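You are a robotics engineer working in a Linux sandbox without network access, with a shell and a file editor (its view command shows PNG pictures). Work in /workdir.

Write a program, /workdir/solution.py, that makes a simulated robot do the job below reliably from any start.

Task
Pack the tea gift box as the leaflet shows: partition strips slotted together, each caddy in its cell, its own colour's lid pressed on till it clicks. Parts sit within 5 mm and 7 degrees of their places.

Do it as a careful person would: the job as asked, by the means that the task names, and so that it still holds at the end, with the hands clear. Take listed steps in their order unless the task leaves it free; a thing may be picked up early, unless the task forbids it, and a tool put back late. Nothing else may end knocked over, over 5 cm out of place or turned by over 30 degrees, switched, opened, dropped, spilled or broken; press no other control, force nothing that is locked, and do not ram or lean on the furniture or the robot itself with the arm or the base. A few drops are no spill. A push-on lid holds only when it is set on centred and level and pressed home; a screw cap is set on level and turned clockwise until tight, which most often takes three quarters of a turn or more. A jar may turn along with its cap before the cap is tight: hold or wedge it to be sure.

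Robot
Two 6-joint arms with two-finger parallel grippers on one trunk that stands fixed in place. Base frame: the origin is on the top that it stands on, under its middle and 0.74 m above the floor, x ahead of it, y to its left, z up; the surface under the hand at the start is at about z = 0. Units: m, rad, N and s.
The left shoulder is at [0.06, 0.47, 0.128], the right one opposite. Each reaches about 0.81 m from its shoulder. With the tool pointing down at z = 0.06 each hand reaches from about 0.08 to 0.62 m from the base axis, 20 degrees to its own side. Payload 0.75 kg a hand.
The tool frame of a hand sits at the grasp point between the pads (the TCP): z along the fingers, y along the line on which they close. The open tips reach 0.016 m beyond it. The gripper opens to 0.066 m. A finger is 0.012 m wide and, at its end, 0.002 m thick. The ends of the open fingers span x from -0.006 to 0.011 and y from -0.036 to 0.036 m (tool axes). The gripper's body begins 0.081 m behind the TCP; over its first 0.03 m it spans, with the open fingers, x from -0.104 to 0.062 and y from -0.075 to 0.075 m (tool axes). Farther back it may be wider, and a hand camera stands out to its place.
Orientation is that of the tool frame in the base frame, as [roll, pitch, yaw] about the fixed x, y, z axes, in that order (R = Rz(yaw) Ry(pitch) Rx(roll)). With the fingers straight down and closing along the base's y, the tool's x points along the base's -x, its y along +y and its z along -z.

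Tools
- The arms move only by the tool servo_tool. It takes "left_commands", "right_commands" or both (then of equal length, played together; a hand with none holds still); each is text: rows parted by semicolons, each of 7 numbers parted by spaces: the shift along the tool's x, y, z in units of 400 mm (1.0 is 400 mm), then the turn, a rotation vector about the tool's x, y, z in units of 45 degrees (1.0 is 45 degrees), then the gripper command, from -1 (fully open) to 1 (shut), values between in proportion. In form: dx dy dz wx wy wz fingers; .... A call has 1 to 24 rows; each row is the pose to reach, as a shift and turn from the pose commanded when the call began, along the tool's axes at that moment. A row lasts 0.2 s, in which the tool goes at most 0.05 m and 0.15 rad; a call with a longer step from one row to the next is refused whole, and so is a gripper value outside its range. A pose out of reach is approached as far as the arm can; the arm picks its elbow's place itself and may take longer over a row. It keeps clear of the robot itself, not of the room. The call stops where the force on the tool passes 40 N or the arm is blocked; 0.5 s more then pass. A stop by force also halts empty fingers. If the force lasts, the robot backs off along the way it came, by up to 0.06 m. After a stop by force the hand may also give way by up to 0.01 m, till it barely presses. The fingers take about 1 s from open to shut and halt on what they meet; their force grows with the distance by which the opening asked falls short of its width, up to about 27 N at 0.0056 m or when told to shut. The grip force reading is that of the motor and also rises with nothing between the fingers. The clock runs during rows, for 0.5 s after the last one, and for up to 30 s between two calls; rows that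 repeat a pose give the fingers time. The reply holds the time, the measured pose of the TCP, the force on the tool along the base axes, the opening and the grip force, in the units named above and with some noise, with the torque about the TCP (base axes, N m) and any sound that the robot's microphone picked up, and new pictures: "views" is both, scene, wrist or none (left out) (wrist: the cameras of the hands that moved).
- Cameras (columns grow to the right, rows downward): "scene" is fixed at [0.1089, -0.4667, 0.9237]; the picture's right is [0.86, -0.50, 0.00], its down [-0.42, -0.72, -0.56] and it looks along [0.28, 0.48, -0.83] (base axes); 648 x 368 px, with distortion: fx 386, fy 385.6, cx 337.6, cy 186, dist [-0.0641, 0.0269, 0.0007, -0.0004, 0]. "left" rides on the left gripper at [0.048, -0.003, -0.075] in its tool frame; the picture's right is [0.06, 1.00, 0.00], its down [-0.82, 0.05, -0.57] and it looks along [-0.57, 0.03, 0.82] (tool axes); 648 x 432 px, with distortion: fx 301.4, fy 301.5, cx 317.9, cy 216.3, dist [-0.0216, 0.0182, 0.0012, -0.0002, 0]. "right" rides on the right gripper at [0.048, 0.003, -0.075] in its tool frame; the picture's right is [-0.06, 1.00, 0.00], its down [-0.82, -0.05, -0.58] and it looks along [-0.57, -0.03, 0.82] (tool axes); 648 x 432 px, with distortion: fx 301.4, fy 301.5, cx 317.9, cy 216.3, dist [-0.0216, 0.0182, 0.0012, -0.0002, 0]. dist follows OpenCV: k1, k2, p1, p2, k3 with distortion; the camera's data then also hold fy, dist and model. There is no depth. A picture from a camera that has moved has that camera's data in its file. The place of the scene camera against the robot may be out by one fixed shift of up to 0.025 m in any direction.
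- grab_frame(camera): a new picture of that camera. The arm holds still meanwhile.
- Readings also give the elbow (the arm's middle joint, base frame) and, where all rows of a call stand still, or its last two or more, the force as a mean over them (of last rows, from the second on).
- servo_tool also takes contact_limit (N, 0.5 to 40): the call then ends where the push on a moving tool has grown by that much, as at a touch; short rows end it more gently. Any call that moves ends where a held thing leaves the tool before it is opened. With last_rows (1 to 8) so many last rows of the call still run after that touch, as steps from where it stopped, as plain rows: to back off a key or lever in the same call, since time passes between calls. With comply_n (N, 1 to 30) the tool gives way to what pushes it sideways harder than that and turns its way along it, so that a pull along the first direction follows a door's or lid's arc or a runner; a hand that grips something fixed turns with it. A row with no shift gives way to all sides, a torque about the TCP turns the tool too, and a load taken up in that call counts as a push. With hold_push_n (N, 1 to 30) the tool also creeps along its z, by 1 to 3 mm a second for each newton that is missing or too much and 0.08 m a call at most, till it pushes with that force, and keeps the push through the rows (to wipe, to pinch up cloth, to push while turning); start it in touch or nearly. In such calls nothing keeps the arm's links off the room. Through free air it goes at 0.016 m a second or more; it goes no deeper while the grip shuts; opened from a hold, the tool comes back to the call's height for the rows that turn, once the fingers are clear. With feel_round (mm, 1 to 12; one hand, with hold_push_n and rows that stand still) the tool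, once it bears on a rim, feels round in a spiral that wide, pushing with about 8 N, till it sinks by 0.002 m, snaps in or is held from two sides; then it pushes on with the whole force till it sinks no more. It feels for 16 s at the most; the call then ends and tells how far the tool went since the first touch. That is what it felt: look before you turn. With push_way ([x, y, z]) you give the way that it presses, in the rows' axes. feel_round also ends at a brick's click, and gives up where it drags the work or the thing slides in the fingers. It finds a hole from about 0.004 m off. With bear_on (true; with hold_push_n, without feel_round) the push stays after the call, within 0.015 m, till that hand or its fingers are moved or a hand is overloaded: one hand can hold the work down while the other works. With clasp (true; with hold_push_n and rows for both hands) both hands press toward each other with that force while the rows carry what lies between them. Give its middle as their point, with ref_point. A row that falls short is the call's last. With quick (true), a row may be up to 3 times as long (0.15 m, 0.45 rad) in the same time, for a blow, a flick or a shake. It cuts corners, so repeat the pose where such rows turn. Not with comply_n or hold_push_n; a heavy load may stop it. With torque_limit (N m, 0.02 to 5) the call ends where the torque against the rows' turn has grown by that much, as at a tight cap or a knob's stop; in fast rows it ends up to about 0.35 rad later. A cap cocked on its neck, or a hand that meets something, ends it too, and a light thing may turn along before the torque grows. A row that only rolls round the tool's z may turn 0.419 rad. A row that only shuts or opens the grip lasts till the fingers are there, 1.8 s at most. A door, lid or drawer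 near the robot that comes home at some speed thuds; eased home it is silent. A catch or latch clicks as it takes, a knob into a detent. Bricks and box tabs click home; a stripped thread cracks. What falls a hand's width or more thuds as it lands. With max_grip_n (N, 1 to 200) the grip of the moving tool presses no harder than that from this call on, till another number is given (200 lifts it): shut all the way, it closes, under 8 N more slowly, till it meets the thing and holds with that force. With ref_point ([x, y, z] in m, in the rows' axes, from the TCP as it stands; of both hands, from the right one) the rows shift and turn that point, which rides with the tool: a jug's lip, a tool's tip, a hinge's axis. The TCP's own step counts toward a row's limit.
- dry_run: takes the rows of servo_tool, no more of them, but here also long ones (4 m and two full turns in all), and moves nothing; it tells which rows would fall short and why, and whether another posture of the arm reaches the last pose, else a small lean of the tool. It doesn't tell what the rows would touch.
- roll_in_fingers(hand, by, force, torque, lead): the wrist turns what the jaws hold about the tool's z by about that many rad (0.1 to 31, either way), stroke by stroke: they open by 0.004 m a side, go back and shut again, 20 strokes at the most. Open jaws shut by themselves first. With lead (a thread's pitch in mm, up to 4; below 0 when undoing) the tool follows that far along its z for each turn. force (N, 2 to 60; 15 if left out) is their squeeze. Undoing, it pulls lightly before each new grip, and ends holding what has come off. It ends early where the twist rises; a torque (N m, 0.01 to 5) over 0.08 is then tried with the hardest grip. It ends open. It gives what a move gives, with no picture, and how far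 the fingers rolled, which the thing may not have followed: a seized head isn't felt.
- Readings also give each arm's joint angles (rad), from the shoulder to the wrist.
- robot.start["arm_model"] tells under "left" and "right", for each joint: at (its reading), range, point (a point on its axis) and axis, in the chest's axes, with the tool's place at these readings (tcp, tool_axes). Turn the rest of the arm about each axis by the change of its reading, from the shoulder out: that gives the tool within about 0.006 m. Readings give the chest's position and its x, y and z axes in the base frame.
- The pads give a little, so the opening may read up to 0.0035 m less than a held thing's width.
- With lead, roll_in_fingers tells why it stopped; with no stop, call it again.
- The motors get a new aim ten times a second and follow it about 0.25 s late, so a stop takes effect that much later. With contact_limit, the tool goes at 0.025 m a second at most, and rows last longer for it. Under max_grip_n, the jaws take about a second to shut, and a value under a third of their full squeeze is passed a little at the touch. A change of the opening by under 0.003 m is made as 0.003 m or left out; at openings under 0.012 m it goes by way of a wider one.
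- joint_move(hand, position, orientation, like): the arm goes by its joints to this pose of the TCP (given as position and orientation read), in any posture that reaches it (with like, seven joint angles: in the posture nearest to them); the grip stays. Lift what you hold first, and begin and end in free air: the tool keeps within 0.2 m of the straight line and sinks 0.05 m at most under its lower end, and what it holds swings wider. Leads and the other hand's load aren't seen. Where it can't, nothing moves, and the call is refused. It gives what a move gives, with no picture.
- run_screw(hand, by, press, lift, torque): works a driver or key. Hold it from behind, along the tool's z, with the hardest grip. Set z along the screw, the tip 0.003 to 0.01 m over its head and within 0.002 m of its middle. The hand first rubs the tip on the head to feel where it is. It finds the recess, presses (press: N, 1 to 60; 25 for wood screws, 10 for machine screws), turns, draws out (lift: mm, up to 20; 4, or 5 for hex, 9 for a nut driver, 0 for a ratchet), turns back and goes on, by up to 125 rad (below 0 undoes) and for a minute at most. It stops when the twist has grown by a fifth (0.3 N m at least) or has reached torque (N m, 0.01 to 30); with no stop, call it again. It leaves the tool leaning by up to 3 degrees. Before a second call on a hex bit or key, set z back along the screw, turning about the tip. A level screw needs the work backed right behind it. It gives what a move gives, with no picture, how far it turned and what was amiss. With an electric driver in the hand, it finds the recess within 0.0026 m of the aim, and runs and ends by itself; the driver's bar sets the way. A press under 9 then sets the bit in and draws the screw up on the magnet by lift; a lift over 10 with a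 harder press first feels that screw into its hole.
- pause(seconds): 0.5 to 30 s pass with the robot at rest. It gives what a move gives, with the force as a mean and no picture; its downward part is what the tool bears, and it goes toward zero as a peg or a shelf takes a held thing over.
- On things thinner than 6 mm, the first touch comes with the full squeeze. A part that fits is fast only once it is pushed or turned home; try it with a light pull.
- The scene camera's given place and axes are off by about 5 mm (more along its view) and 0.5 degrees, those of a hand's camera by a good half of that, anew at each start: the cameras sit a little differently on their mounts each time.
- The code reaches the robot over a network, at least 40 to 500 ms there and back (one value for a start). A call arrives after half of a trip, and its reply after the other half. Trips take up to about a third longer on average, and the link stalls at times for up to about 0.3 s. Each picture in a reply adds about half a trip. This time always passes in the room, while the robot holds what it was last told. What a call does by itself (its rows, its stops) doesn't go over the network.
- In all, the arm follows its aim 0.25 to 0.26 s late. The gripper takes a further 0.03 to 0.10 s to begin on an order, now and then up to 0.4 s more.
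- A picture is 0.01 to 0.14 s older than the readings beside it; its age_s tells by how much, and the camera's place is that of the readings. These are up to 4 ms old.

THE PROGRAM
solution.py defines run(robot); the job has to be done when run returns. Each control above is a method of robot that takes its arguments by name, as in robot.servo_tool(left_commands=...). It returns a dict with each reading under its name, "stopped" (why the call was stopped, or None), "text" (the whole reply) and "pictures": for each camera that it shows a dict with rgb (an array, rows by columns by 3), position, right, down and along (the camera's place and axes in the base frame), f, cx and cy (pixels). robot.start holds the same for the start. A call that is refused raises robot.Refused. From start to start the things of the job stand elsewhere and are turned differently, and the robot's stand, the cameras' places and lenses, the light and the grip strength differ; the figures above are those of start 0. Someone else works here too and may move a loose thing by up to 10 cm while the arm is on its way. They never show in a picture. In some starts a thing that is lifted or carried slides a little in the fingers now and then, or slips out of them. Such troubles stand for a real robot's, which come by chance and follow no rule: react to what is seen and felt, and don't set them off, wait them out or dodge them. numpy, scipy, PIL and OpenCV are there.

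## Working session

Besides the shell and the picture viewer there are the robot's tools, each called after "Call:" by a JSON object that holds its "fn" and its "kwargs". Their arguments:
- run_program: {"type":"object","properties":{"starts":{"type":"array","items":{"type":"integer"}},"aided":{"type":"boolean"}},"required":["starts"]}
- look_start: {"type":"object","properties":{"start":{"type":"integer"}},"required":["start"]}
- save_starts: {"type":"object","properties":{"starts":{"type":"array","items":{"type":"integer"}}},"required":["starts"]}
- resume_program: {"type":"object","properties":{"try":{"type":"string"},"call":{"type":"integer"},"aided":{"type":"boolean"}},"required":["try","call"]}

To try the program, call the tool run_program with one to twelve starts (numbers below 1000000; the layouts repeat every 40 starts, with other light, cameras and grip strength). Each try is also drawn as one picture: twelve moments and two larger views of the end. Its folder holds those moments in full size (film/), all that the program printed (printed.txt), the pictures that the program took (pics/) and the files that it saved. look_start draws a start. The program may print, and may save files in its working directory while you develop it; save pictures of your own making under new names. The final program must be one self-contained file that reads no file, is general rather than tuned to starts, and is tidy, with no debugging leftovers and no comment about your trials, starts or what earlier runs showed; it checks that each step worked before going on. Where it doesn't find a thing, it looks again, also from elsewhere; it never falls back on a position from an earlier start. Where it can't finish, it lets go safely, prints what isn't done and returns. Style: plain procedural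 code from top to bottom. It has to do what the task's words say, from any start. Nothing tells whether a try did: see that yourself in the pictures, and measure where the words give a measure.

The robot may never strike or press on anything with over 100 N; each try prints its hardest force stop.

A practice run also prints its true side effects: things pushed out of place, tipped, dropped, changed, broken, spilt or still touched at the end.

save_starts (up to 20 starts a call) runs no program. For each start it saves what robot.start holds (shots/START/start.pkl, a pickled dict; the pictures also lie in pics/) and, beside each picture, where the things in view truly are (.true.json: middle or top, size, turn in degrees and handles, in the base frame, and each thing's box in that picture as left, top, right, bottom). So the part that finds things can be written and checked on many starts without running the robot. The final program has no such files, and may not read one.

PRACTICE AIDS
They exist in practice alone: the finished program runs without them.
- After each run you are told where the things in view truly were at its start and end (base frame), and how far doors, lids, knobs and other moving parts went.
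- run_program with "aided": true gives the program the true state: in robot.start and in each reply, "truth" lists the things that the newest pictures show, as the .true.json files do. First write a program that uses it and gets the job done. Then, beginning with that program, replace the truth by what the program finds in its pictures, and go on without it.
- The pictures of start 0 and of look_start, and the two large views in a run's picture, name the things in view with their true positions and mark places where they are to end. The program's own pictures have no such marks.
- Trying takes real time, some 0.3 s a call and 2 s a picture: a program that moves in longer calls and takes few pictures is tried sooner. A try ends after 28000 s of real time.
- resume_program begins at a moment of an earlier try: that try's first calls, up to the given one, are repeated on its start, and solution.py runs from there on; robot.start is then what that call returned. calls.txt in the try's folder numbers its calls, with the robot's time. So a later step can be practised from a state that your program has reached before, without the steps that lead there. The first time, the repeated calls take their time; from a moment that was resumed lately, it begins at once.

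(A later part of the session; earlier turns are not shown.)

```bash
cd /workdir/dev; cat s/50_move.py s/60_things.py
```

```text
# ---------------------------------------------------------------- moving

def make_arm(robot, name):
    errors = np.r_[np.zeros(13), SHOULDER[name] - 0.375 * X, np.zeros(6)]
    arm = Record(robot=robot, name=name, side=1 if name == "left" else -1, errors=errors, first_errors=errors.copy(),
                 spread=np.diag(ERROR_SPREAD ** 2), sightings={}, gains=np.ones(3), reply=robot.start, fingers=-1.0, held=None, heard="",
                 bias=np.zeros(6), way=np.zeros(6), command=None, adrift=True)
    arm.aim = inverse(read_pose(arm, arm.reply))
    return arm


def tool_pose(arm):
    return true_pose(arm.errors, inverse(read_pose(arm, arm.reply)))


def opening(arm):
    return arm.reply[arm.name + "_gripper_width"]


def push(arm):
    """The force with which the tool bears down."""
    return arm.reply[arm.name + "_contact_force"][2]


def droop(q):
    """What a joint's aim needs on top to hold the arm up against gravity."""
    upper, fore = np.sin(q[..., 1:2] + 0.2), np.sin(q[..., 1:2] + q[..., 2:3])
    return -(upper * [0, 15, 0, 0, 0, 0] + fore * [0, 11, 8.5, 0, 0, 0]) * MM


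def friction(q):
    """By how much each joint trails its aim; the shoulder's share grows with its load."""
    return FRICTION_LAG + np.sin(q[..., 1:2] + 0.2) * [0, 7 * MM, 0, 0, 0, 0]


def take(arm, reply):
    arm.reply = reply
    arm.heard += str(reply.get("heard", ""))


def reset_command(arm):
    """Rows count from the commanded pose, which a stop leaves inexact: command it outright, in free air."""
    if arm.adrift:
        pose = forward(arm.aim + droop(arm.aim))
        take(arm, arm.robot.joint_move(hand=arm.name, position=(pose[:3, 3] + SHOULDER[arm.name]).tolist(),
                                       orientation=Rotation.from_matrix(pose[:3, :3]).as_euler("xyz").tolist()))
        arm.command, arm.adrift = pose, False


def play(arm, aims, leads, look=False):
    """Send the joints through these angles, each with its lead on top. Gives False where the arm was stopped."""
    poses = forward(aims + leads + droop(aims))
    for first in range(0, len(poses), 24):
        batch = poses[first:first + 24]
        steps = (gap(batch, arm.command).reshape(-1, 2, 3) @ arm.command[:3, :3]) / [[0.4], [45 * DEG]]
        rows = ";".join(" ".join(f"{value:.6f}" for value in [*step.ravel(), arm.fingers]) for step in steps)
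        views = "wrist" if look and first + 24 >= len(poses) else "none"
        take(arm, arm.robot.servo_tool(**{arm.name + "_commands": rows}, views=views))
        if arm.reply["stopped"] or any("out of reach" in key for key in arm.reply):
            arm.command = read_pose(arm, arm.reply)
            arm.aim, arm.way, arm.adrift = inverse(arm.command), np.zeros(6), True
            note("STOP", arm.reply["stopped"], [key for key in arm.reply if "reach" in key])
            check_load(arm)
            return False
        arm.command, arm.aim = batch[-1], aims[first + len(batch) - 1]
        check_load(arm)
    return True


def check_load(arm):
    if arm.held and opening(arm) < HALF[arm.held.kind][0] * 0.8:
        arm.held.pose, arm.held.last_seen, arm.held = None, (tool_pose(arm) @ arm.grip)[:3, 3], None
        raise Trouble("it slipped out of the fingers")


def between(arm, start, goal, step):
    """Tool poses from start to goal on a straight line, turning the way that the wrist allows."""
    ends = []
    for pose in (start, goal):
        heading, pitch, roll = Rotation.from_matrix(pose[:3, :3] @ np.diag([-1.0, 1, -1])).as_euler("ZYX")
        outward = bearing(arm, pose[:3, 3])
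        ends.append(np.r_[pose[:3, 3], outward + wrapped(heading - outward), -pitch, roll])
    change = ends[1] - ends[0]
    count = int(max(norm(change[:3]) / step, norm(change[3:]) / min(0.11, 4 * step))) + 1
    path = ends[0] + np.arange(1, count + 1)[:, None] / count * change
    return pointing(path[:, :3], *path[:, 3:].T)


def bearing(arm, place):
    """The direction from the arm's shoulder to a place."""
    x, y, _ = place - arm.errors[13:16]
    return np.arctan2(y, x)


def wrapped(angle):
    return (angle + np.pi) % (2 * np.pi) - np.pi


def move(arm, *goals, step=0.03, look=False):
    """Move the tool through these poses; each joint's aim leads by its friction in the way it is going."""
    poses = [true_pose(arm.errors, arm.aim)]
    for goal in goals:
        poses.extend(between(arm, poses[-1], goal, step))
    aims = joints_for(arm, np.array(poses[1:] + poses[-1:]))
    ways, mark = [], arm.aim
    for aim in aims:
        going = np.abs(aim - mark) > 1.5 * MM
        arm.way, mark = np.where(going, np.sign(aim - mark), arm.way), np.where(going, aim, mark)
        ways.append(arm.way)
    return play(arm, aims, ways * friction(aims), look)


def rise(arm, height, step=0.01):
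    move(arm, raised(true_pose(arm.errors, arm.aim), height), step=step)


def descend(arm, goal, entry):
    """Lower the tool to a pose in steps, each of which corrects the command by what the last one missed.

    Just over the height at which something may be in the way, the tool lingers till it is well in line.
    Gives how far above the pose it has stayed.
    """
    offset, limits = np.zeros(6), np.array([4 * MM, 4 * MM, 9 * MM, DEG, DEG, DEG])

    def step_to(height):
        free = move(arm, nudged(raised(goal, height), offset), step=0.006)
        miss = gap(raised(goal, height), tool_pose(arm))
        offset[:] = np.clip(offset + np.clip(0.7 * miss, -limits / 3, limits / 3), -limits, limits)
        return miss, free and push(arm) < 11

    for count, height in enumerate(entry + np.linspace(0.009, 0.004, 8)):
        miss, _ = step_to(height)
        if count and norm(miss[:2]) < 0.7 * MM and abs(miss[2]) < 2.5 * MM:
            break
    note("hover", count, miss / [MM, MM, MM, DEG, DEG, DEG], offset / [MM, MM, MM, DEG, DEG, DEG])
    for height in np.linspace(max(entry - 0.005, 0), 0, int(entry / 0.016) + 2)[int(entry < 0.008):]:
        for _ in range(4):
            miss, free = step_to(height)
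            if miss[2] > (-2.5 if height else -1.2) * MM or not free:
                break
        if miss[2] < -3 * MM:
            break
    note("down", gap(goal, tool_pose(arm)) / [MM, MM, MM, DEG, DEG, DEG], push(arm), offset[:3] / MM)
    return height - miss[2]


def spread_fingers(arm, width):
    """Let the fingers go to a width along with the next move. A width of zero grips."""
    arm.fingers = float(np.clip(1 - 2 * width / FULL_OPENING, -1, 1))


def set_fingers(arm, width):
    """Open or shut the fingers with the arm at rest."""
    spread_fingers(arm, width)
    play(arm, np.tile(arm.aim, (3, 1)), arm.way * friction(arm.aim))


# ---------------------------------------------------------------- finding the parts

def arc(radius, height, angles, contrast):
    """Points of a circle about the z axis; the inside is toward the middle of the thing."""
    out = np.stack([np.cos(angles), np.sin(angles), 0 * angles], -1)
    points = radius * out + np.asarray(height)[..., None] * Z
    return edge_points(points, np.cross(Z, out), -unit(points), contrast)


def drum_outline(radius, low, high, eye, contrast, count):
    """The silhouette of a cylinder about the z axis: its lower arc, its sides and its upper arc."""
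    toward = np.arctan2(eye[..., 1:2], eye[..., 0:1])
    graze = np.arccos(np.minimum(radius / np.maximum(norm(eye[..., :2], axis=-1, keepdims=True), MM), 1))
    spots = (np.arange(count) + 0.5) / count * 2 - 1
    near, far = toward + graze * spots, toward + np.pi + (np.pi - graze) * spots
    heights = (low + high) / 2 + (high - low) / 2 * spots[::2]
    sides = [arc(radius, heights, toward + side * graze + 0 * heights, contrast) for side in (-1, 1)]
    sides = np.concatenate(sides, axis=-2)
    sides[..., 3:6] = Z
    return (arc(radius, low, np.where(eye[..., 2:] > low, near, far), contrast), sides,
            arc(radius, high, np.where(eye[..., 2:] < high, near, far), contrast))


def round_outline(thing, eye, count):
    """The edges of a caddy or a lid for one or many eyes, and which of them each eye can see."""
    radius, _, half = HALF[thing.kind]
    paint = np.array(PAINT[thing.colour], float)
    tint = unit(paint - paint.mean()) if np.ptp(paint) > 30 else ANY
    beside = norm(eye[..., :2], axis=-1, keepdims=True) > radius * 1.15
    circle = (np.arange(2 * count) + 0.5) * np.pi / count + 0 * eye[..., :1]
    if thing.kind == "lid":
        foot, sides, top = drum_outline(radius - 0.3 * MM, -half, half - 0.7 * MM, eye, tint, count)
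        parts = [(foot, beside | (eye[..., 2:] < -half)), (sides[..., ::4, :], beside),
                 (top, beside | (eye[..., 2:] > half))]
    else:
        foot, sides, shoulder = drum_outline(radius, -half, half - NECK_HEIGHT, eye, tint, count)
        crown = drum_outline(NECK_RADIUS, half - NECK_HEIGHT, half, eye, ANY, count)[2]
        facing = unit(eye - half * Z)[..., 2:]
        parts = [(foot, beside | (facing < 0)), (sides, beside), (shoulder, beside & (facing < 0.2)),
                 (crown, beside & (facing < 0.25)), (arc(SEAL_RADIUS, half, circle, tint), facing > 0.25)]
    return (np.concatenate([part for part, _ in parts], axis=-2),
            np.concatenate([np.broadcast_to(shown, part.shape[:-1]) for part, shown in parts], axis=-1))


def outline_of(thing, eye):
    if thing.kind.endswith("strip"):
        return block_outline(-HALF[thing.kind], HALF[thing.kind], eye, WARMER, 0.002)
    outline, shown = round_outline(thing, eye, 24)
    return outline[shown]


def solid_of(thing):
    return thing.pose, HALF[thing.kind], not thing.kind.endswith("strip")


def balance(arm, views):
    """The gains that give the mat its known colour in this hand's pictures."""
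    colours = []
    for view in views:
        pixels, _ = project(view, grid_lines(view.camera[:3, 3])[:, :3] + [0.01, 0.01, 0])
        colours.append(lookup(view.image, pixels[lookup(view.free, pixels)]))
    colours = np.concatenate(colours)
    for _ in range(2):
        colours = colours[norm(colours - np.median(colours, axis=0), axis=1) < 40]
    arm.gains[:] = MAT_PAINT / np.median(colours, axis=0)


def likeness(rgb, colour):
    """How well balanced pixels match one of the paints, from 0 to 1."""
    light = rgb.mean(-1)
    chroma = rgb / (light[..., None] + 5)
    chroma -= chroma.mean(-1, keepdims=True)
    strength = norm(chroma, axis=-1)
    if colour in ("white", "black"):
        shade = (light - 100) / 50 if colour == "white" else (115 - light) / 50
        return np.clip(shade, 0, 1) * np.clip(2 - strength / 0.07, 0, 1)
    paint = np.array(PAINT[colour]) / np.mean(PAINT[colour]) - 1
    angle = np.arccos(np.clip(chroma @ unit(paint) / (strength + 1e-6), -1, 1))
    return np.exp(-(angle / (15 * DEG)) ** 2) * np.clip(4 * strength / norm(paint) - 1.5, 0, 1)


def edge_maps(view):
    """For each of eight directions, where the picture has an edge across it within a few pixels."""
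    if not hasattr(view, "edges"):
        soft = cv2.GaussianBlur(view.image, (0, 0), 0.9)
        dx, dy = (cv2.Sobel(soft, -1, *order, scale=0.5) for order in ((1, 0), (0, 1)))
        across = [norm(dx * np.cos(angle) + dy * np.sin(angle), axis=-1) for angle in np.arange(8) * np.pi / 8]
        view.edges = np.stack([cv2.dilate(np.uint8(np.clip((across[k] - 1.5 * across[k - 4] - 6) / 20, 0, 1) * 255),
                                          np.ones((5, 5))) for k in range(8)], -1)
    return view.edges


def edge_at(view, pixels, facing):
    """How much of an edge there is at these pixels, facing these ways (rad)."""
    edges = edge_maps(view)
    row, column = np.moveaxis(np.clip(pixels[..., ::-1] + 0.5, 0, np.subtract(edges.shape[:2], 1)).astype(int), -1, 0)
    return edges[row, column, np.round(facing * 8 / np.pi).astype(int) % 8] / 255


def in_view(view, points):
    """The pixels and depths of points, and which of them are in the picture and near enough to judge."""
    pixels, depth = project(view, points)
    return pixels, depth, lookup(view.free, pixels) & (depth > 0.02) & (norm(points - view.camera[:3, 3], axis=-1) < 0.5)


def paint_match(thing, poses, views, solids):
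    """The mean likeness of the pixels on a thing at each of these poses, and how much of it is in sight."""
    radius, _, half = HALF[thing.kind]
    inside = np.array([[0.4, 0, 0.5], [-0.4, 0, 0.5], [0, 0.4, 0.5], [0, -0.4, 0.5]]) if thing.kind == "lid" \
        else np.array([[0, 0, -0.7], [0, 0, -0.2], [0, 0, 0.3], [0, 0, 0.95]])
    points = apply(poses, inside * [radius, radius, half])
    total, count = np.zeros(len(poses)), np.zeros(len(poses))
    for view in views:
        pixels, _, shown = in_view(view, points)
        shown[shown] = ~hidden(solids, view.camera[:3, 3], points[shown])
        match = np.zeros(shown.shape)
        match[shown] = likeness(lookup(view.image, pixels[shown]) * view.gains, thing.colour)
        total, count = total + match.sum(1), count + shown.sum(1)
    return total / (count + 0.5), count / len(inside)


def edge_match(thing, poses, views):
    """The share of a round thing's outline that lies near fitting edges, at each of these poses."""
    total, count = np.zeros(len(poses)), np.zeros(len(poses))
    for view in views:
        near = in_view(view, poses[:, :3, 3])[2]
        turn, place = poses[near, :3, :3], poses[near, :3, 3]
        outline, shown = round_outline(thing, np.einsum("ni,nij->nj", view.camera[:3, 3] - place, turn), 6)
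        pixels, _ = project(view, apply(poses[near], outline[..., :3]))
        along = project(view, apply(poses[near], outline[..., :3] + 1e-4 * outline[..., 3:6]))[0] - pixels
        shown = shown & lookup(view.free, pixels)
        total[near] += (edge_at(view, pixels, np.arctan2(along[..., 0], -along[..., 1])) * shown).sum(1)
        count[near] += shown.sum(1)
    return total / (count + 5)


def promise(kind, spots, colours, views):
    """For each colour, how much each spot looks like a thing of this kind: its paint between two edges."""
    radius, _, half = HALF[kind]
    middles = spots + (ground(spots) + min(radius, half))[:, None] * Z
    angles = np.arange(16) * np.pi / 8
    ring = np.stack([np.cos(angles), np.sin(angles), 0 * angles], -1)
    width, paint, count = np.zeros(len(spots)), np.zeros((len(colours), len(spots))), np.full(len(spots), 0.5)
    for view in views:
        pixels, _, shown = in_view(view, middles)
        sight = unit(middles[shown] - view.camera[:3, 3])[:, None]
        across = ring @ view.camera[:3, :3].T
        rim = middles[shown, None] + radius * unit(across - sight * (across * sight).sum(-1, keepdims=True))
        edges = edge_at(view, project(view, rim)[0], angles)
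        width[shown] += np.minimum(edges[:, :8], edges[:, 8:]).max(1)
        rgb = lookup(view.image, pixels[shown]) * view.gains
        paint[:, shown] += [likeness(rgb, colour) for colour in colours]
        count += shown
    return (0.15 + width / count) * paint / count


def off_mat(places):
    """The signed distance from the mat's border, and the way outward."""
    middle = (MAT_LOW + MAT_HIGH)[:2] / 2
    beyond = np.abs(places[..., :2] - middle) - (MAT_HIGH[:2] - middle)
    outward = np.sign(places[..., :2] - middle) * (beyond == beyond.max(-1, keepdims=True))
    return beyond.max(-1), outward


def in_box(places):
    return np.all(np.abs(places[..., :2]) < BOX[:2], axis=-1)


def ground(places):
    return np.select([in_box(places), off_mat(places)[0] < 0], [FLOOR, MAT_TOP], 0.0)


def with_axis(places, heading, tilt):
    """Poses whose z axis tilts from the vertical toward a heading."""
    return frame(places, about(2, heading) @ about(1, tilt))


def resting_poses(kind, spots):
    """The ways in which a round thing may rest at these spots: level, astride the mat's border, or lying."""
    radius, _, half = HALF[kind]
    beyond, outward = off_mat(spots)
    border = np.abs(beyond - 0.01) < 0.018
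    poses = [frame(spots + (ground(spots) + half)[:, None] * Z),
             with_axis(spots[border] + (half + 0.0045) * Z, np.arctan2(outward[border, 1], outward[border, 0]), 14 * DEG)]
    if kind == "caddy":
        poses += [with_axis(spots + (ground(spots) + radius)[:, None] * Z, heading, 90 * DEG)
                  for heading in np.arange(24) * 15 * DEG]
    return np.concatenate(poses)


def refine(thing, pose, views, solids, reaches=(6, 4, 3, 2)):
    """Fit a resting thing's pose to the views; the result's score tells how well outline and paint agree."""
    astride = abs(off_mat(pose[:3, 3])[0] - 0.01) < 0.03
    prior = loosely([0.01, 0.01, 0.003 if astride else 0.0005], [0.12 if astride else 0.01] * 2 + [0.2])
    views = [view for view in views if norm(view.camera[:3, 3] - pose[:3, 3]) < 0.5]
    fit = align(views, lambda eye: outline_of(thing, eye), pose, prior, reaches, solids)
    paint = paint_match(thing, fit.pose[None], views, solids)[0][0]
    fit.score = fit.share * fit.count / (fit.count + 15) * min(1, 0.2 + 1.3 * paint)
    return fit


def refine_either_way(thing, pose, views, solids, reaches=(6, 4, 3, 2)):
    """As refine, but a lying caddy is also tried with its neck at the other end."""
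    poses = [pose] + [pose @ frame(turn=about(0, np.pi))] * bool(abs(pose[2, 2]) < 0.5)
    return max((refine(thing, pose, views, solids, reaches) for pose in poses), key=lambda fit: fit.score)


def candidates(thing, spots, views, solids):
    """The few best fits of a round thing at these spots."""
    poses = resting_poses(thing.kind, spots)
    scores = edge_match(thing, poses, views) * (0.3 + paint_match(thing, poses, views, [])[0])
    fits, enough = [], 0.6 * scores.max(initial=0)
    while len(fits) < 4 and scores.max(initial=0) > enough:
        best = poses[np.argmax(scores)]
        fits.append(refine_either_way(thing, best, views, solids))
        scores[(norm(poses[:, :3, 3] - best[:3, 3], axis=1) < 0.025) & (np.abs(poses[:, :3, 2] @ best[:3, 2]) > 0.7)] = 0
    return fits


def locate(things, views, solids):
    """Search the table for these caddies and lids. The best fits take their places first; the rest get None."""
    x, y = np.meshgrid(np.arange(-0.40, 0.27, 0.004), np.arange(-0.52, 0.52, 0.004))
    spots = np.stack([x, y, 0 * x], -1).reshape(-1, 3)
    spots = spots[distance_to(solids, spots + 0.02 * Z) > 0.015]
    fits = []
    for kind in ("caddy", "lid"):
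        group = [thing for thing in things if thing.kind == kind]
        for thing, scores in zip(group, promise(kind, spots, [thing.colour for thing in group], views) if group else ()):
            best = np.argsort(-scores)[:600 if thing.colour in ("white", "black") else 120]
            fits += [(fit, thing) for fit in candidates(thing, spots[best[scores[best] > 0.02]], views, solids)]
            thing.pose = None
    taken = []
    for fit, thing in sorted(fits, key=lambda pair: -pair[0].score):
        if thing.pose is None and fit.score > 0.3 and distance_to(taken, fit.pose[:3, 3]) > 0.012:
            thing.pose, thing.score = fit.pose, fit.score
            taken.append(solid_of(thing))


def read_leaflet(views):
    """The colours in the leaflet's view from above (back row first, left to right), and the leaflet as a solid."""
    face = frame(LEAFLET_FOOT * X, about(1, np.arctan(LEAFLET_SLOPE)))
    up, left = np.meshgrid(np.arange(0.0, 0.12, 0.002), np.arange(-0.36, 0.16, 0.002), indexing="ij")
    points = apply(face, np.stack([0 * up, left, up], -1))
    paint, count = np.zeros(up.shape + (len(PAINT),)), np.full(up.shape + (1,), 0.1)
    for view in views:
        pixels, _, shown = in_view(view, points)
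        paint[shown] += np.transpose([likeness(lookup(view.image, pixels[shown]) * view.gains, name) for name in PAINT])
        count[shown] += 1
    paint = cv2.GaussianBlur(paint / count, (0, 0), 3)
    cells = np.round(np.array([(row, column) for row in (1, 0) for column in (3, 2, 1, 0)]) * PLAN_PITCH / 0.002).astype(int)
    discs = np.stack([np.roll(paint, -cell, (0, 1)) for cell in cells], 2)[:-cells[0, 0], :-cells[0, 1]]
    at = np.unravel_index(np.argmax(discs.max(2).sum(-1)), discs.shape[:2])
    cell, colour = linear_sum_assignment(-discs[at])
    middle = left[at] + 1.5 * PLAN_PITCH - PLAN_OFFSET
    half = np.array([0.12, LEAFLET_SIZE[0] / 2, LEAFLET_SIZE[1] / 2])
    return ([list(PAINT)[k] for k in colour], discs[at][cell, colour].min(),
            (face @ frame([half[0], middle, half[2]]), half, False))
```

```bash
cd /workdir/dev; cat s/70_plan.py s/80_work.py
```

```text
# ---------------------------------------------------------------- planning

def solids(world, *without):
    """All that may hide something or be in the way, but for the table and the mat."""
    things = [thing for thing in world.things if thing.pose is not None and not any(thing is other for other in without)]
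    return world.fixed + box_walls(world.box) + [solid_of(thing) for thing in things]


def hand_points(width):
    """Points on the outside of the fingers, of the gripper's body and of its camera."""
    back, across, outer, side = np.meshgrid(np.array([0, 6, 13, 21, 30, 40, 51, 63, 80]) * MM, [-1, 0, 1], [0, 1], [-1, 1])
    taper = np.minimum(back, 0.063)
    fingers = np.stack([PAD[0] + across * (0.0052 + (0.17 + 0.17 * outer) * taper),
                        side * (width / 2 + outer * (0.0025 + 0.42 * taper)), TIP - back], -1)
    body = np.stack(np.meshgrid(np.linspace(-0.106, 0.064, 7), np.linspace(-0.077, 0.077, 6), [-0.078, -0.14]), -1)
    return np.r_[fingers.reshape(-1, 3), body.reshape(-1, 3), [[0.067, y, -0.062] for y in (-0.022, 0, 0.022)]]


def part_points(thing):
    """Points on the rims of a part, in its own frame."""
    a, b, c = HALF[thing.kind]
    if thing.kind.endswith("strip"):
        return np.stack(np.meshgrid([-a, a], np.linspace(-b, b, 9), [-c, c]), -1).reshape(-1, 3)
    return np.concatenate([arc(a, height, np.arange(12) * np.pi / 6, ANY)[:, :3] for height in (-c, c)])


def clearance(poses, points, obstacles):
    """How far points that ride with the poses stay from the obstacles, the mat and the table (up to 30 mm)."""
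    points = apply(poses, points)
    nearest = np.minimum(points[..., 2] - np.where(off_mat(points)[0] < 0.003, MAT_TOP, 0), 0.03)
    for pose, half, is_round in obstacles:
        reach = np.abs(pose[:3, :3]) @ half + 0.03
        near = np.all(np.abs(points - pose[:3, 3]) < reach, axis=-1)
        nearest[near] = np.minimum(nearest[near], distance_to([(pose, half, is_round)], points[near]))
    return nearest.min(-1)


def grasps_of(thing):
    """Tool poses in a part's frame, by way of holding and by heading; the part looks the same from each heading."""
    lean, ahead, above = np.transpose(GRASPS[thing.kind])
    ways = pointing(np.c_[ahead, 0 * ahead, above] * MM, 0.0, lean * DEG) @ frame(-PAD)
    headings = np.array([-90, 90]) if thing.kind.endswith("strip") else np.arange(24) * 15
    return frame(turn=about(2, headings * DEG)) @ ways[:, None]


def headroom(thing, pose):
    """How far a part at this pose has to rise to be carried over the others."""
    return max(CARRY_HEIGHT - apply(pose, part_points(thing))[:, 2].min(), 0.025)


def viewpoint(tool, lift):
    """A tool pose raised, and drawn back as far as it leans, so that its camera still sees what it points at."""
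    return shifted(tool, lift * (Z + np.maximum(-tool[..., 2, :1], 0) * unit(tool[..., :3, 0] * [1, 1, 0])))


def grasp_costs(arm, thing, pose, obstacles):
    """How awkward each of a part's grasps is for an arm, with the part at this pose; inf where it is impossible."""
    tools = pose @ grasps_of(thing)
    stops = np.stack([tools, raised(tools, headroom(thing, pose)), viewpoint(tools, VIEW_HEIGHT)])
    q = joints_for(arm, stops)
    strain = np.maximum(0.75 - q[..., 2], 0) ** 2 * 10 + np.maximum(0.6 - q[..., 4], 0) ** 2 * 10 \
        + (q[..., 3] / 2.5) ** 2 + (q[..., 5] / 2.8) ** 4
    tilt, roll = np.arccos(np.clip(-tools[..., 2, 2], -1, 1)), np.arcsin(np.abs(tools[..., 2, 1]).clip(0, 1))
    possible = in_reach(arm, stops).all(0) & (tilt < 72 * DEG) & (roll < 20 * DEG)
    room = np.zeros(possible.shape)
    room[possible] = clearance(raised(tools[possible], 3 * MM), hand_points(SPREAD_FINGERS[thing.kind]), obstacles)
    cost = strain.max(0) + (tilt / 0.6) ** 2 + (roll / 0.15) ** 2 + 12 * np.maximum(1 - room / 0.008, 0) ** 2
    return np.where(room > 2 * MM, cost, np.inf)


def stages_for(world, thing):
    """Free places where a part can be set down to be taken anew; a lying caddy may also be laid there."""
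    x, y = np.meshgrid(np.arange(-0.25, 0.1, 0.05), np.arange(-0.35, 0.36, 0.05))
    spots = np.stack([x, y, 0 * x], -1).reshape(-1, 3)
    spots = spots[(distance_to(solids(world, thing), spots + 0.01 * Z) > 0.042) & (np.abs(off_mat(spots)[0]) > 0.028)]
    radius, _, half = HALF[thing.kind]
    stages = [frame(spots + (ground(spots) + half)[:, None] * Z)]
    if thing.pose[2, 2] < 0.5 and thing.kind == "caddy":
        roomy = spots[np.argsort(norm(spots - thing.pose[:3, 3], axis=1) - 3 * np.minimum(
            distance_to(solids(world, thing), spots), np.abs(off_mat(spots)[0]) + 0.04))[:5]]
        stages += [with_axis(roomy + (ground(roomy) + radius)[:, None] * Z, heading, 90 * DEG)
                   for heading in np.arange(8) * 45 * DEG]
    return np.concatenate(stages)


def plan_move(world, thing, goal):
    """The first move on the easiest way to the goal: the arm, its grasp, and the pose to which it takes the part."""
    obstacles = solids(world, thing)

    def costs_at(poses):
        return np.array([[grasp_costs(arm, thing, pose, obstacles) for arm in world.arms] for pose in poses])

    poses = np.array([thing.pose, goal])
    costs = costs_at(poses)
    if costs.min(-1).sum(0).min() > 8 and not thing.kind.endswith("strip"):
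        stages = stages_for(world, thing)
        poses, costs = np.r_[poses, stages], np.r_[costs, costs_at(stages)]
    easiest = costs.min(-1).reshape(len(poses), -1)
    moves = easiest[:, None] + easiest[None] + 5 + 5 * norm(poses[:, None, :3, 3] - poses[None, :, :3, 3], axis=-1)[..., None]
    onward = np.where(np.arange(len(poses)) == 1, 0, np.inf)
    for _ in range(3):
        onward = np.minimum(onward, (moves.min(-1) + onward).min(1))
    total = moves[0] + onward[:, None]
    if not np.isfinite(total.min()):
        raise Trouble("no hand can take it there")
    stop, hand, way = np.unravel_index(np.argmin(total), costs.shape[:3])
    taking, leaving = (grasps_of(thing)[way, np.argmin(costs[k, hand, way])] for k in (0, stop))
    return world.arms[hand], taking, poses[stop] @ leaving @ inv(taking), stop == 1


def plan_route(world, arm, goal):
    """Poses that lead the hand and its load to a goal, in reach and as clear of everything as may be."""
    start = true_pose(arm.errors, arm.aim)
    points = hand_points(opening(arm))
    if arm.held:
        points = np.r_[points, apply(arm.grip, part_points(arm.held))]
    halfway = between(arm, start, goal, 0.01)
    halfway = halfway[len(halfway) // 2]
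    top = max(start[2, 3], goal[2, 3])
    routes = [[goal]] + [[raised(pose, top + lift - pose[2, 3]) for pose in (start, goal)] + [goal] for lift in (0, 0.03, 0.06)]
    routes += [[shifted(halfway, np.array([-back, 0, lift])), goal] for lift in (0, 0.04) for back in (0.05, 0.1, 0.2)]
    best = (-np.inf, None)
    for route in routes:
        poses = np.concatenate([between(arm, a, b, 0.012) for a, b in zip([start] + route, route)])
        if in_reach(arm, poses).all():
            room = clearance(np.r_[start[None], poses], points, solids(world, arm.held))
            margin = (room - np.minimum(0.015, np.minimum(room[0] + 0.0005 * np.arange(len(room)), room[-1] + 0.0005 * np.arange(len(room))[::-1]))).min()
            best = max(best, (margin, route), key=lambda found: found[0])
            if margin > -MM:
                break
    if best[0] < -0.012:
        raise Trouble("the way is not free")
    return best[1]


# ---------------------------------------------------------------- looking

def stand_pose(arm, stand):
    x, y, z, heading, lean = stand
    return pointing(np.array([x, arm.side * y, z]) - SHOULDER[arm.name] + arm.errors[13:16], arm.side * heading * DEG, lean * DEG)


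def look(world, arm):
    """Take in the hand's newest picture: where its load sits in the fingers, and where the hand really is."""
    if arm.name not in (arm.reply.get("pictures") or {}):
        take(arm, arm.robot.grab_frame(camera=arm.name))
    view = make_view(arm, arm.reply)
    place_view(arm, view)
    if arm.held:
        find_grip(arm, view)
    view.registered = register(arm, view, world.box, solids(world, arm.held))
    arm.bias = gap(view.camera @ inv(arm.mount), true_pose(arm.errors, view.q))
    if view.registered and norm(view.camera[:2, 3] - world.box[:2, 3]) < 0.2:
        track_box(world, view, solids(world, arm.held))
    return view


def track_box(world, view, hiders):
    """The box stands loose on the mat: follow it, and with it what it holds."""
    fit = align([view], box_outline, world.box, loosely([MM, MM, 0.01 * MM], [1e-4, 1e-4, 0.4 * DEG]), (5, 3, 2), hiders)
    note("box", fit.count, fit.share, gap(fit.pose, np.eye(4))[[0, 1, 5]] / [MM, MM, DEG])
    if fit.count > 30 and fit.share > 0.5:
        for thing in world.things:
            if thing.done:
                thing.pose = fit.pose @ inv(world.box) @ thing.pose
        world.box = fit.pose


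def find_grip(arm, view):
    """Fit the held part's pose in the tool frame, and mask the part out of the view."""
    thing, grip, pads = arm.held, arm.grip, frame(PAD)
    own = Record(**{**vars(view), "camera": arm.mount})
    if not thing.kind.endswith("strip"):
        steady, slid = (align([own], partial(seen_from, inv(pads) @ grip, partial(outline_of, thing)), pads,
                              loosely([shift, 0.3 * MM, shift], [0.4 * DEG, turn, 0.4 * DEG]), reaches)
                        for shift, turn, reaches in ((0.5 * MM, 0.6 * DEG, (6, 4, 3, 2)), (3 * MM, 5 * DEG, (24, 16, 11, 7, 4, 3, 2))))
        arm.grip = (slid if slid.share > steady.share + 0.12 else steady).pose @ inv(pads) @ grip
        note("grip", steady.count, steady.share, slid.share, gap(arm.grip, grip) / [MM, MM, MM, DEG, DEG, DEG], gap(slid.pose, pads) / [MM, MM, MM, DEG, DEG, DEG])
    points = apply(arm.grip, part_points(thing))
    pixels, depth = project(own, points)
    mask = np.zeros(view.free.shape, np.uint8)
    cv2.fillConvexPoly(mask, cv2.convexHull(np.int32(pixels[depth > 0.02])), 1)
    view.free = view.free & (cv2.dilate(mask, np.ones((13, 13), np.uint8)) == 0)


def survey(world):
    """Calibrate both arms, read the leaflet and find all parts."""
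    for arm in world.arms:
        reset_command(arm)
        move(arm, stand_pose(arm, REST_STAND))
    seen = []
    for arm in world.arms:
        views = []
        for stand in BOX_STANDS + TABLE_STANDS:
            move(arm, stand_pose(arm, stand), step=0.04, look=True)
            views.append(make_view(arm, arm.reply))
        move(arm, stand_pose(arm, REST_STAND))
        find_mount(arm, views[:len(BOX_STANDS)])
        place_view(arm, views[0])
        box = find_box(views[0])
        if box is None:
            raise Hopeless("the box was not found")
        centre_on(arm, box)
        for view in views + views:
            register(arm, view, world.box, solids(world))
        balance(arm, views)
        seen += views
    left, right = (arm.errors[13:16] * [1, 1, 0] for arm in world.arms)
    world.layout, sure, leaflet = read_leaflet(seen)
    world.fixed += [leaflet, (frame(left), np.array([0.1, 0.1, 0.02]), True), (frame(right), np.array([0.1, 0.1, 0.02]), True),
                    (frame((left + right) / 2 - SHOULDER["left"][0] * X), np.array([0.05, 0.05, 0.6]), True)]
    for thing in world.things:
        if thing.pose is not None:
            fit = align(seen, lambda eye: outline_of(thing, eye), thing.pose,
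                        loosely([MM, 3 * MM, 0.2 * MM], [0.1 * DEG, 0.5 * DEG, 0.5 * DEG]), (6, 4, 3, 2), solids(world, thing))
            note(thing.kind, fit.count, fit.share, gap(fit.pose, thing.pose) / [MM, MM, MM, DEG, DEG, DEG])
            thing.pose = fit.pose
    locate([thing for thing in world.things if thing.pose is None], seen, solids(world))
    note("found", [(t.kind[0] + t.colour, round(float(t.score), 2) if t.pose is not None else None) for t in world.things[4:]])


def review(world, things, views):
    """Bring resting parts' poses up to date where the views show them; a part that has gone gets None."""
    for thing in things:
        fit = refine(thing, thing.pose, views, solids(world, thing), (9, 6, 4, 3, 2))
        if fit.score > 0.4 and norm(gap(fit.pose, thing.pose)[:3]) > 3 * MM:
            note("moved", thing.kind, thing.colour, fit.score, gap(fit.pose, thing.pose) / [MM, MM, MM, DEG, DEG, DEG])
            thing.pose = fit.pose
        elif fit.score < 0.15 and fit.count > 45 and paint_match(thing, thing.pose[None], views, solids(world, thing))[1] > 0.7:
            note("gone", thing.kind, thing.colour, fit.score, fit.count)
            thing.pose, thing.last_seen = None, thing.pose[:3, 3]


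def loose_parts(world):
    return [thing for thing in world.things if thing.pose is not None and not thing.done and not thing.kind.endswith("strip")]


def search_for(world, thing):
    """Look for a part, first around where it was last seen, then over the whole table."""
    if thing.kind.endswith("strip"):
        raise Hopeless("it has fallen")
    views = []
    for arm in sorted(world.arms, key=lambda arm: norm(arm.errors[13:16] - thing.last_seen)):
        spread_fingers(arm, FULL_OPENING)
        stands = [stand_pose(arm, stand) for stand in BOX_STANDS + TABLE_STANDS]
        stands.sort(key=lambda pose: norm((pose[:3, 3] + pose[:3, 2] * pose[2, 3] - thing.last_seen)[:2]))
        for count, stand in enumerate(stands, 1):
            travel(world, arm, stand, look=True)
            views.append(look(world, arm))
            if count in (4, 8, len(stands)):
                review(world, loose_parts(world), views)
                missing = [other for other in world.things if other.pose is None]
                locate(missing, views, solids(world))
                note("search", [(t.kind, t.colour, (t.score, t.pose[:3, 3] / MM, t.pose[:3, 2]) if t.pose is not None else None) for t in missing])
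                if thing.pose is not None and (thing.score > 0.5 or count > 4):
                    return
                thing.pose = None
    raise Trouble("it was not found")


# ---------------------------------------------------------------- handling

def travel(world, arm, goal, look=False):
    """Take an arm through free air to a pose, after parking the other one."""
    for other in world.arms:
        rest = stand_pose(other, REST_STAND)
        if other is not arm and norm(gap(rest, tool_pose(other))[:3]) > 0.02:
            reset_command(other)
            move(other, *plan_route(world, other, rest))
    reset_command(arm)
    if not move(arm, *plan_route(world, arm, goal), step=0.025 if arm.held else 0.035, look=look):
        raise Trouble("the arm was stopped on its way")


def aimed(arm, pose):
    """The pose to ask for, given how far the hand was last seen to be from where it was thought to be."""
    return nudged(pose, -arm.bias)


def sight(world, arm, thing):
    """Look at a resting part and bring its pose up to date. Gives the view."""
    view = look(world, arm)
    if thing.kind.endswith("strip"):
        return view
    fit = refine_either_way(thing, thing.pose, [view], solids(world, thing), (14, 9, 6, 4, 3, 2))
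    note("sight", view.registered, arm.bias[:3] / MM, fit.count, fit.share, fit.score, gap(fit.pose, thing.pose) / [MM, MM, MM, DEG, DEG, DEG])
    if fit.score < 0.2 and (fit.share < 0.55 or fit.count < 25):
        thing.pose, thing.last_seen = None, thing.pose[:3, 3]
        raise Trouble("it is not where it was")
    thing.pose = fit.pose
    return view


def centred(thing, grip):
    """A part's pose in the tool frame once the pads have drawn it to their middle and squared it up."""
    axis = grip[:3, 0 if thing.kind.endswith("strip") else 2]
    wanted = Y * np.sign(axis[1]) if thing.kind.endswith("strip") else unit(axis * [1, 0, 1])
    return nudged(grip, np.r_[-grip[1, 3] * Y, np.cross(axis, wanted)])


def pick(world, arm, thing, grasp, wary):
    """Take a part and lift it."""
    planned = thing.pose
    spread_fingers(arm, SPREAD_FINGERS[thing.kind] if thing.kind.endswith("strip") else FULL_OPENING)
    travel(world, arm, viewpoint(thing.pose @ grasp, VIEW_HEIGHT), look=True)
    view = sight(world, arm, thing)
    near = [other for other in loose_parts(world) if other is not thing and norm(gap(other.pose, planned)[:3]) < 0.11]
    review(world, near if wary else [], [view])
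    if any(other.pose is None for other in near) or norm(gap(thing.pose, planned) * [1, 1, 1, 0.04, 0.04, 0]) > 0.007:
        raise Trouble("something has been moved")
    spread_fingers(arm, SPREAD_FINGERS[thing.kind])
    entry = apply(thing.pose, part_points(thing))[:, 2].max() - (thing.pose @ grasp @ frame(TIP * Z))[2, 3]
    move(arm, aimed(arm, raised(thing.pose @ grasp, entry + 0.014)), step=0.02, look=True)
    sight(world, arm, thing)
    if descend(arm, aimed(arm, thing.pose @ grasp), entry) > 4 * MM:
        raise Trouble("the fingers met something")
    set_fingers(arm, 0)
    note("width", opening(arm), arm.reply[arm.name + "_gripper_force"])
    if abs(opening(arm) + MM - 2 * HALF[thing.kind][0]) > min(4 * MM, HALF[thing.kind][0]):
        raise Trouble("the fingers missed it")
    arm.held, arm.grip = thing, centred(thing, inv(nudged(tool_pose(arm), arm.bias)) @ thing.pose)
    note("GRIP", arm.name, thing.kind, thing.colour, list(np.round(arm.grip.ravel(), 5).tolist()))
    rise(arm, headroom(thing, thing.pose), 0.012)


def seat_of(world, thing):
    """The pose at which a part belongs; a lid belongs on its caddy, wherever in its cell that stands."""
    seat = world.box @ thing.place
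    if thing.kind == "lid":
        seat[:2, 3] = part(world, "caddy", thing.colour).pose[:2, 3]
    return seat


def set_down(world, arm, goal):
    """Set the held part down on the table."""
    travel(world, arm, raised(goal @ inv(arm.grip), headroom(arm.held, goal)))
    entry = 0.012 if arm.held.kind.endswith("strip") else 0.0
    move(arm, aimed(arm, raised(goal, entry + 0.014) @ inv(arm.grip)), step=0.015, look=True)
    look(world, arm)
    descend(arm, aimed(arm, goal @ inv(arm.grip)), entry)
    let_go(arm)


def insert(world, arm, goal):
    """Put the held part into its seat, turned as at this goal, and look how it sits."""
    thing, entry = arm.held, ENTRY[arm.held.kind]
    spin, arm.heard = frame(turn=(inv(seat_of(world, thing)) @ goal)[:3, :3]), ""
    travel(world, arm, raised(goal @ inv(arm.grip), headroom(thing, goal)))
    for aside in np.array([[0, 0, 0], [0, 0, 0], [1, 1, 0], [-1, -1, 0], [1, -1, 0], [-1, 1, 0]]) * MM:
        move(arm, aimed(arm, raised(goal, entry + 0.014) @ inv(arm.grip)), step=0.015, look=True)
        view = look(world, arm)
        note("put", view.registered, arm.bias / [MM, MM, MM, DEG, DEG, DEG])
        goal = seat_of(world, thing) @ spin
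        short = descend(arm, aimed(arm, shifted(goal, aside) @ inv(arm.grip)), entry)
        if short < max(entry / 4, 4 * MM) or "snap" in arm.heard:
            break
        note("JAM", short / MM)
        rise(arm, entry + 0.020 - short)
        reset_command(arm)
    else:
        raise Trouble("it does not go in")
    let_go(arm)
    thing.pose = goal
    spread_fingers(arm, FULL_OPENING)
    move(arm, viewpoint(goal @ inv(arm.grip), VIEW_HEIGHT), step=0.02, look=True)
    sight(world, arm, thing)


def press(world, arm, lid):
    """Bear down on a lid with the fingertips, ever harder till it clicks."""
    turn = tool_pose(arm)[:3, :3]
    touch = aimed(arm, frame(lid.pose[:3, 3] + HALF["lid"][2] * Z - turn @ [0.006, 0, TIP], turn))
    spread_fingers(arm, 0.014)
    move(arm, raised(touch, 0.016), step=0.02)
    descend(arm, touch, 0.0)
    lever = gap(forward(arm.aim + 1e-5 * np.eye(6)), forward(arm.aim))[:, 2] / 1e-5
    for load in range(8, 52, 4):
        leads = -np.array([[load - 2], [load]]) * lever / STIFFNESS + arm.way * friction(arm.aim)
        free = play(arm, np.tile(arm.aim, (2, 1)), leads)
        slid = gap(touch, tool_pose(arm))
        note("press", load, push(arm), slid / [MM, MM, MM, DEG, DEG, DEG], arm.heard)
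        if not free or "snap" in arm.heard or push(arm) > 33 or norm(slid[:3]) > 0.008:
            break
        arm.aim = joints_for(arm, shifted(true_pose(arm.errors, arm.aim), slid[:3] * [0.5, 0.5, 0]))
    if free:
        play(arm, np.tile(arm.aim, (4, 1)), -np.linspace(load, 0, 5)[1:, None] * lever / STIFFNESS)
    rise(arm, 0.025)
    spread_fingers(arm, FULL_OPENING)
    reset_command(arm)
    move(arm, viewpoint(touch, VIEW_HEIGHT - 0.012), step=0.02, look=True)
    sight(world, arm, lid)


def let_go(arm):
    """Open the fingers a little and draw them up."""
    thing, arm.held = arm.held, None
    thing.pose = settled(thing, nudged(tool_pose(arm), arm.bias) @ arm.grip)
    set_fingers(arm, 2 * HALF[thing.kind][0] + 0.011)
    rise(arm, 0.03, 0.008)
    reset_command(arm)


def settled(thing, pose):
    """The pose at which a part comes to rest when it is let go near the ground."""
    axis = unit(pose[:3, 2] * ([0, 0, 1] if abs(pose[2, 2]) > 0.5 else [1, 1, 0]))
    pose = nudged(pose, np.r_[0, 0, 0, np.cross(pose[:3, 2], axis)])
    return raised(pose, ground(pose[:3, 3]) - apply(pose, part_points(thing))[:, 2].min())


def clear_hands(world, source):
    """After trouble: take a part that is still held back to where it came from, and lift the hands clear."""
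    for arm in world.arms:
        if arm.held:
            rise(arm, headroom(arm.held, tool_pose(arm) @ arm.grip))
            set_down(world, arm, source)
        elif tool_pose(arm)[2, 3] < 0.12:
            set_fingers(arm, max(opening(arm), 0.012) + 0.008)
            rise(arm, 0.13 - tool_pose(arm)[2, 3])


def in_place(world, thing):
    miss = gap(seat_of(world, thing), thing.pose)
    return norm(miss[:3]) < 0.0045 and thing.pose[2, 2] > np.cos(5 * DEG)


def bring(world, thing):
    """Bring a part to its place, by way of other places where one hand cannot do it in one go."""
    troubles, source = 0, None
    for _ in range(10):
        try:
            for other in world.things:
                if other.pose is None and (other is thing or other.searches < 2):
                    other.searches += 1
                    search_for(world, other)
            source = thing.pose
            arm, grasp, stop, final = plan_move(world, thing, seat_of(world, thing))
            note("plan", thing.kind, thing.colour, arm.name, final, describe(thing.pose @ grasp), describe(stop @ grasp))
            if final and thing.kind == "lid":
                spread_fingers(arm, FULL_OPENING)
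                travel(world, arm, viewpoint(stop @ grasp, VIEW_HEIGHT), look=True)
                sight(world, arm, part(world, "caddy", thing.colour))
            pick(world, arm, thing, grasp, wary=troubles == 0)
            if not final:
                set_down(world, arm, stop)
                continue
            insert(world, arm, stop)
            if not in_place(world, thing):
                raise Trouble("it does not sit right")
            if thing.kind == "lid" and "snap" not in arm.heard:
                press(world, arm, thing)
                if "snap" not in arm.heard:
                    raise Trouble("it does not click")
            thing.done = True
            return
        except Trouble as trouble:
            print(f"{thing.colour} {thing.kind}: {trouble}")
            note("TROUBLE", trouble)
            troubles += 1
            clear_hands(world, source)
            if troubles > 3:
                break
    raise Hopeless("too many tries")


def make_world(robot):
    strips = [(kind, "card", frame([x, 0, MAT_TOP + HALF[kind][2]])) for kind in HOLDERS for x in HOLDERS[kind]]
    rounds = [(kind, colour, None) for kind in ("caddy", "lid") for colour in PAINT]
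    things = [Record(kind=kind, colour=colour, pose=pose, last_seen=np.zeros(3), searches=0, done=False)
              for kind, colour, pose in strips + rounds]
    return Record(arms=[make_arm(robot, name) for name in SHOULDER], things=things, fixed=holder_blocks(), box=np.eye(4))


def part(world, kind, colour):
    return next(thing for thing in world.things if (thing.kind, thing.colour) == (kind, colour))


def steps_of(world):
    """The parts in the order of the leaflet's steps; each is given its place in the box."""
    height = FLOOR + HALF["long strip"][2]
    places = [frame(height * Z)] + [frame([0, y * PITCH, height], about(2, 90 * DEG)) for y in (0, 1, -1)]
    steps = [thing for thing in world.things if thing.kind.endswith("strip")]
    for x, colours in ((PITCH / 2, world.layout[:4]), (-PITCH / 2, world.layout[4:])):
        for kind, above in (("caddy", 0), ("lid", LID_SEAT)):
            steps += [part(world, kind, colour) for colour in colours]
            places += [frame([x, (1.5 - k) * PITCH, FLOOR + HALF["caddy"][2] + above]) for k in range(4)]
    for thing, place in zip(steps, places):
        thing.place = place
    return steps
```

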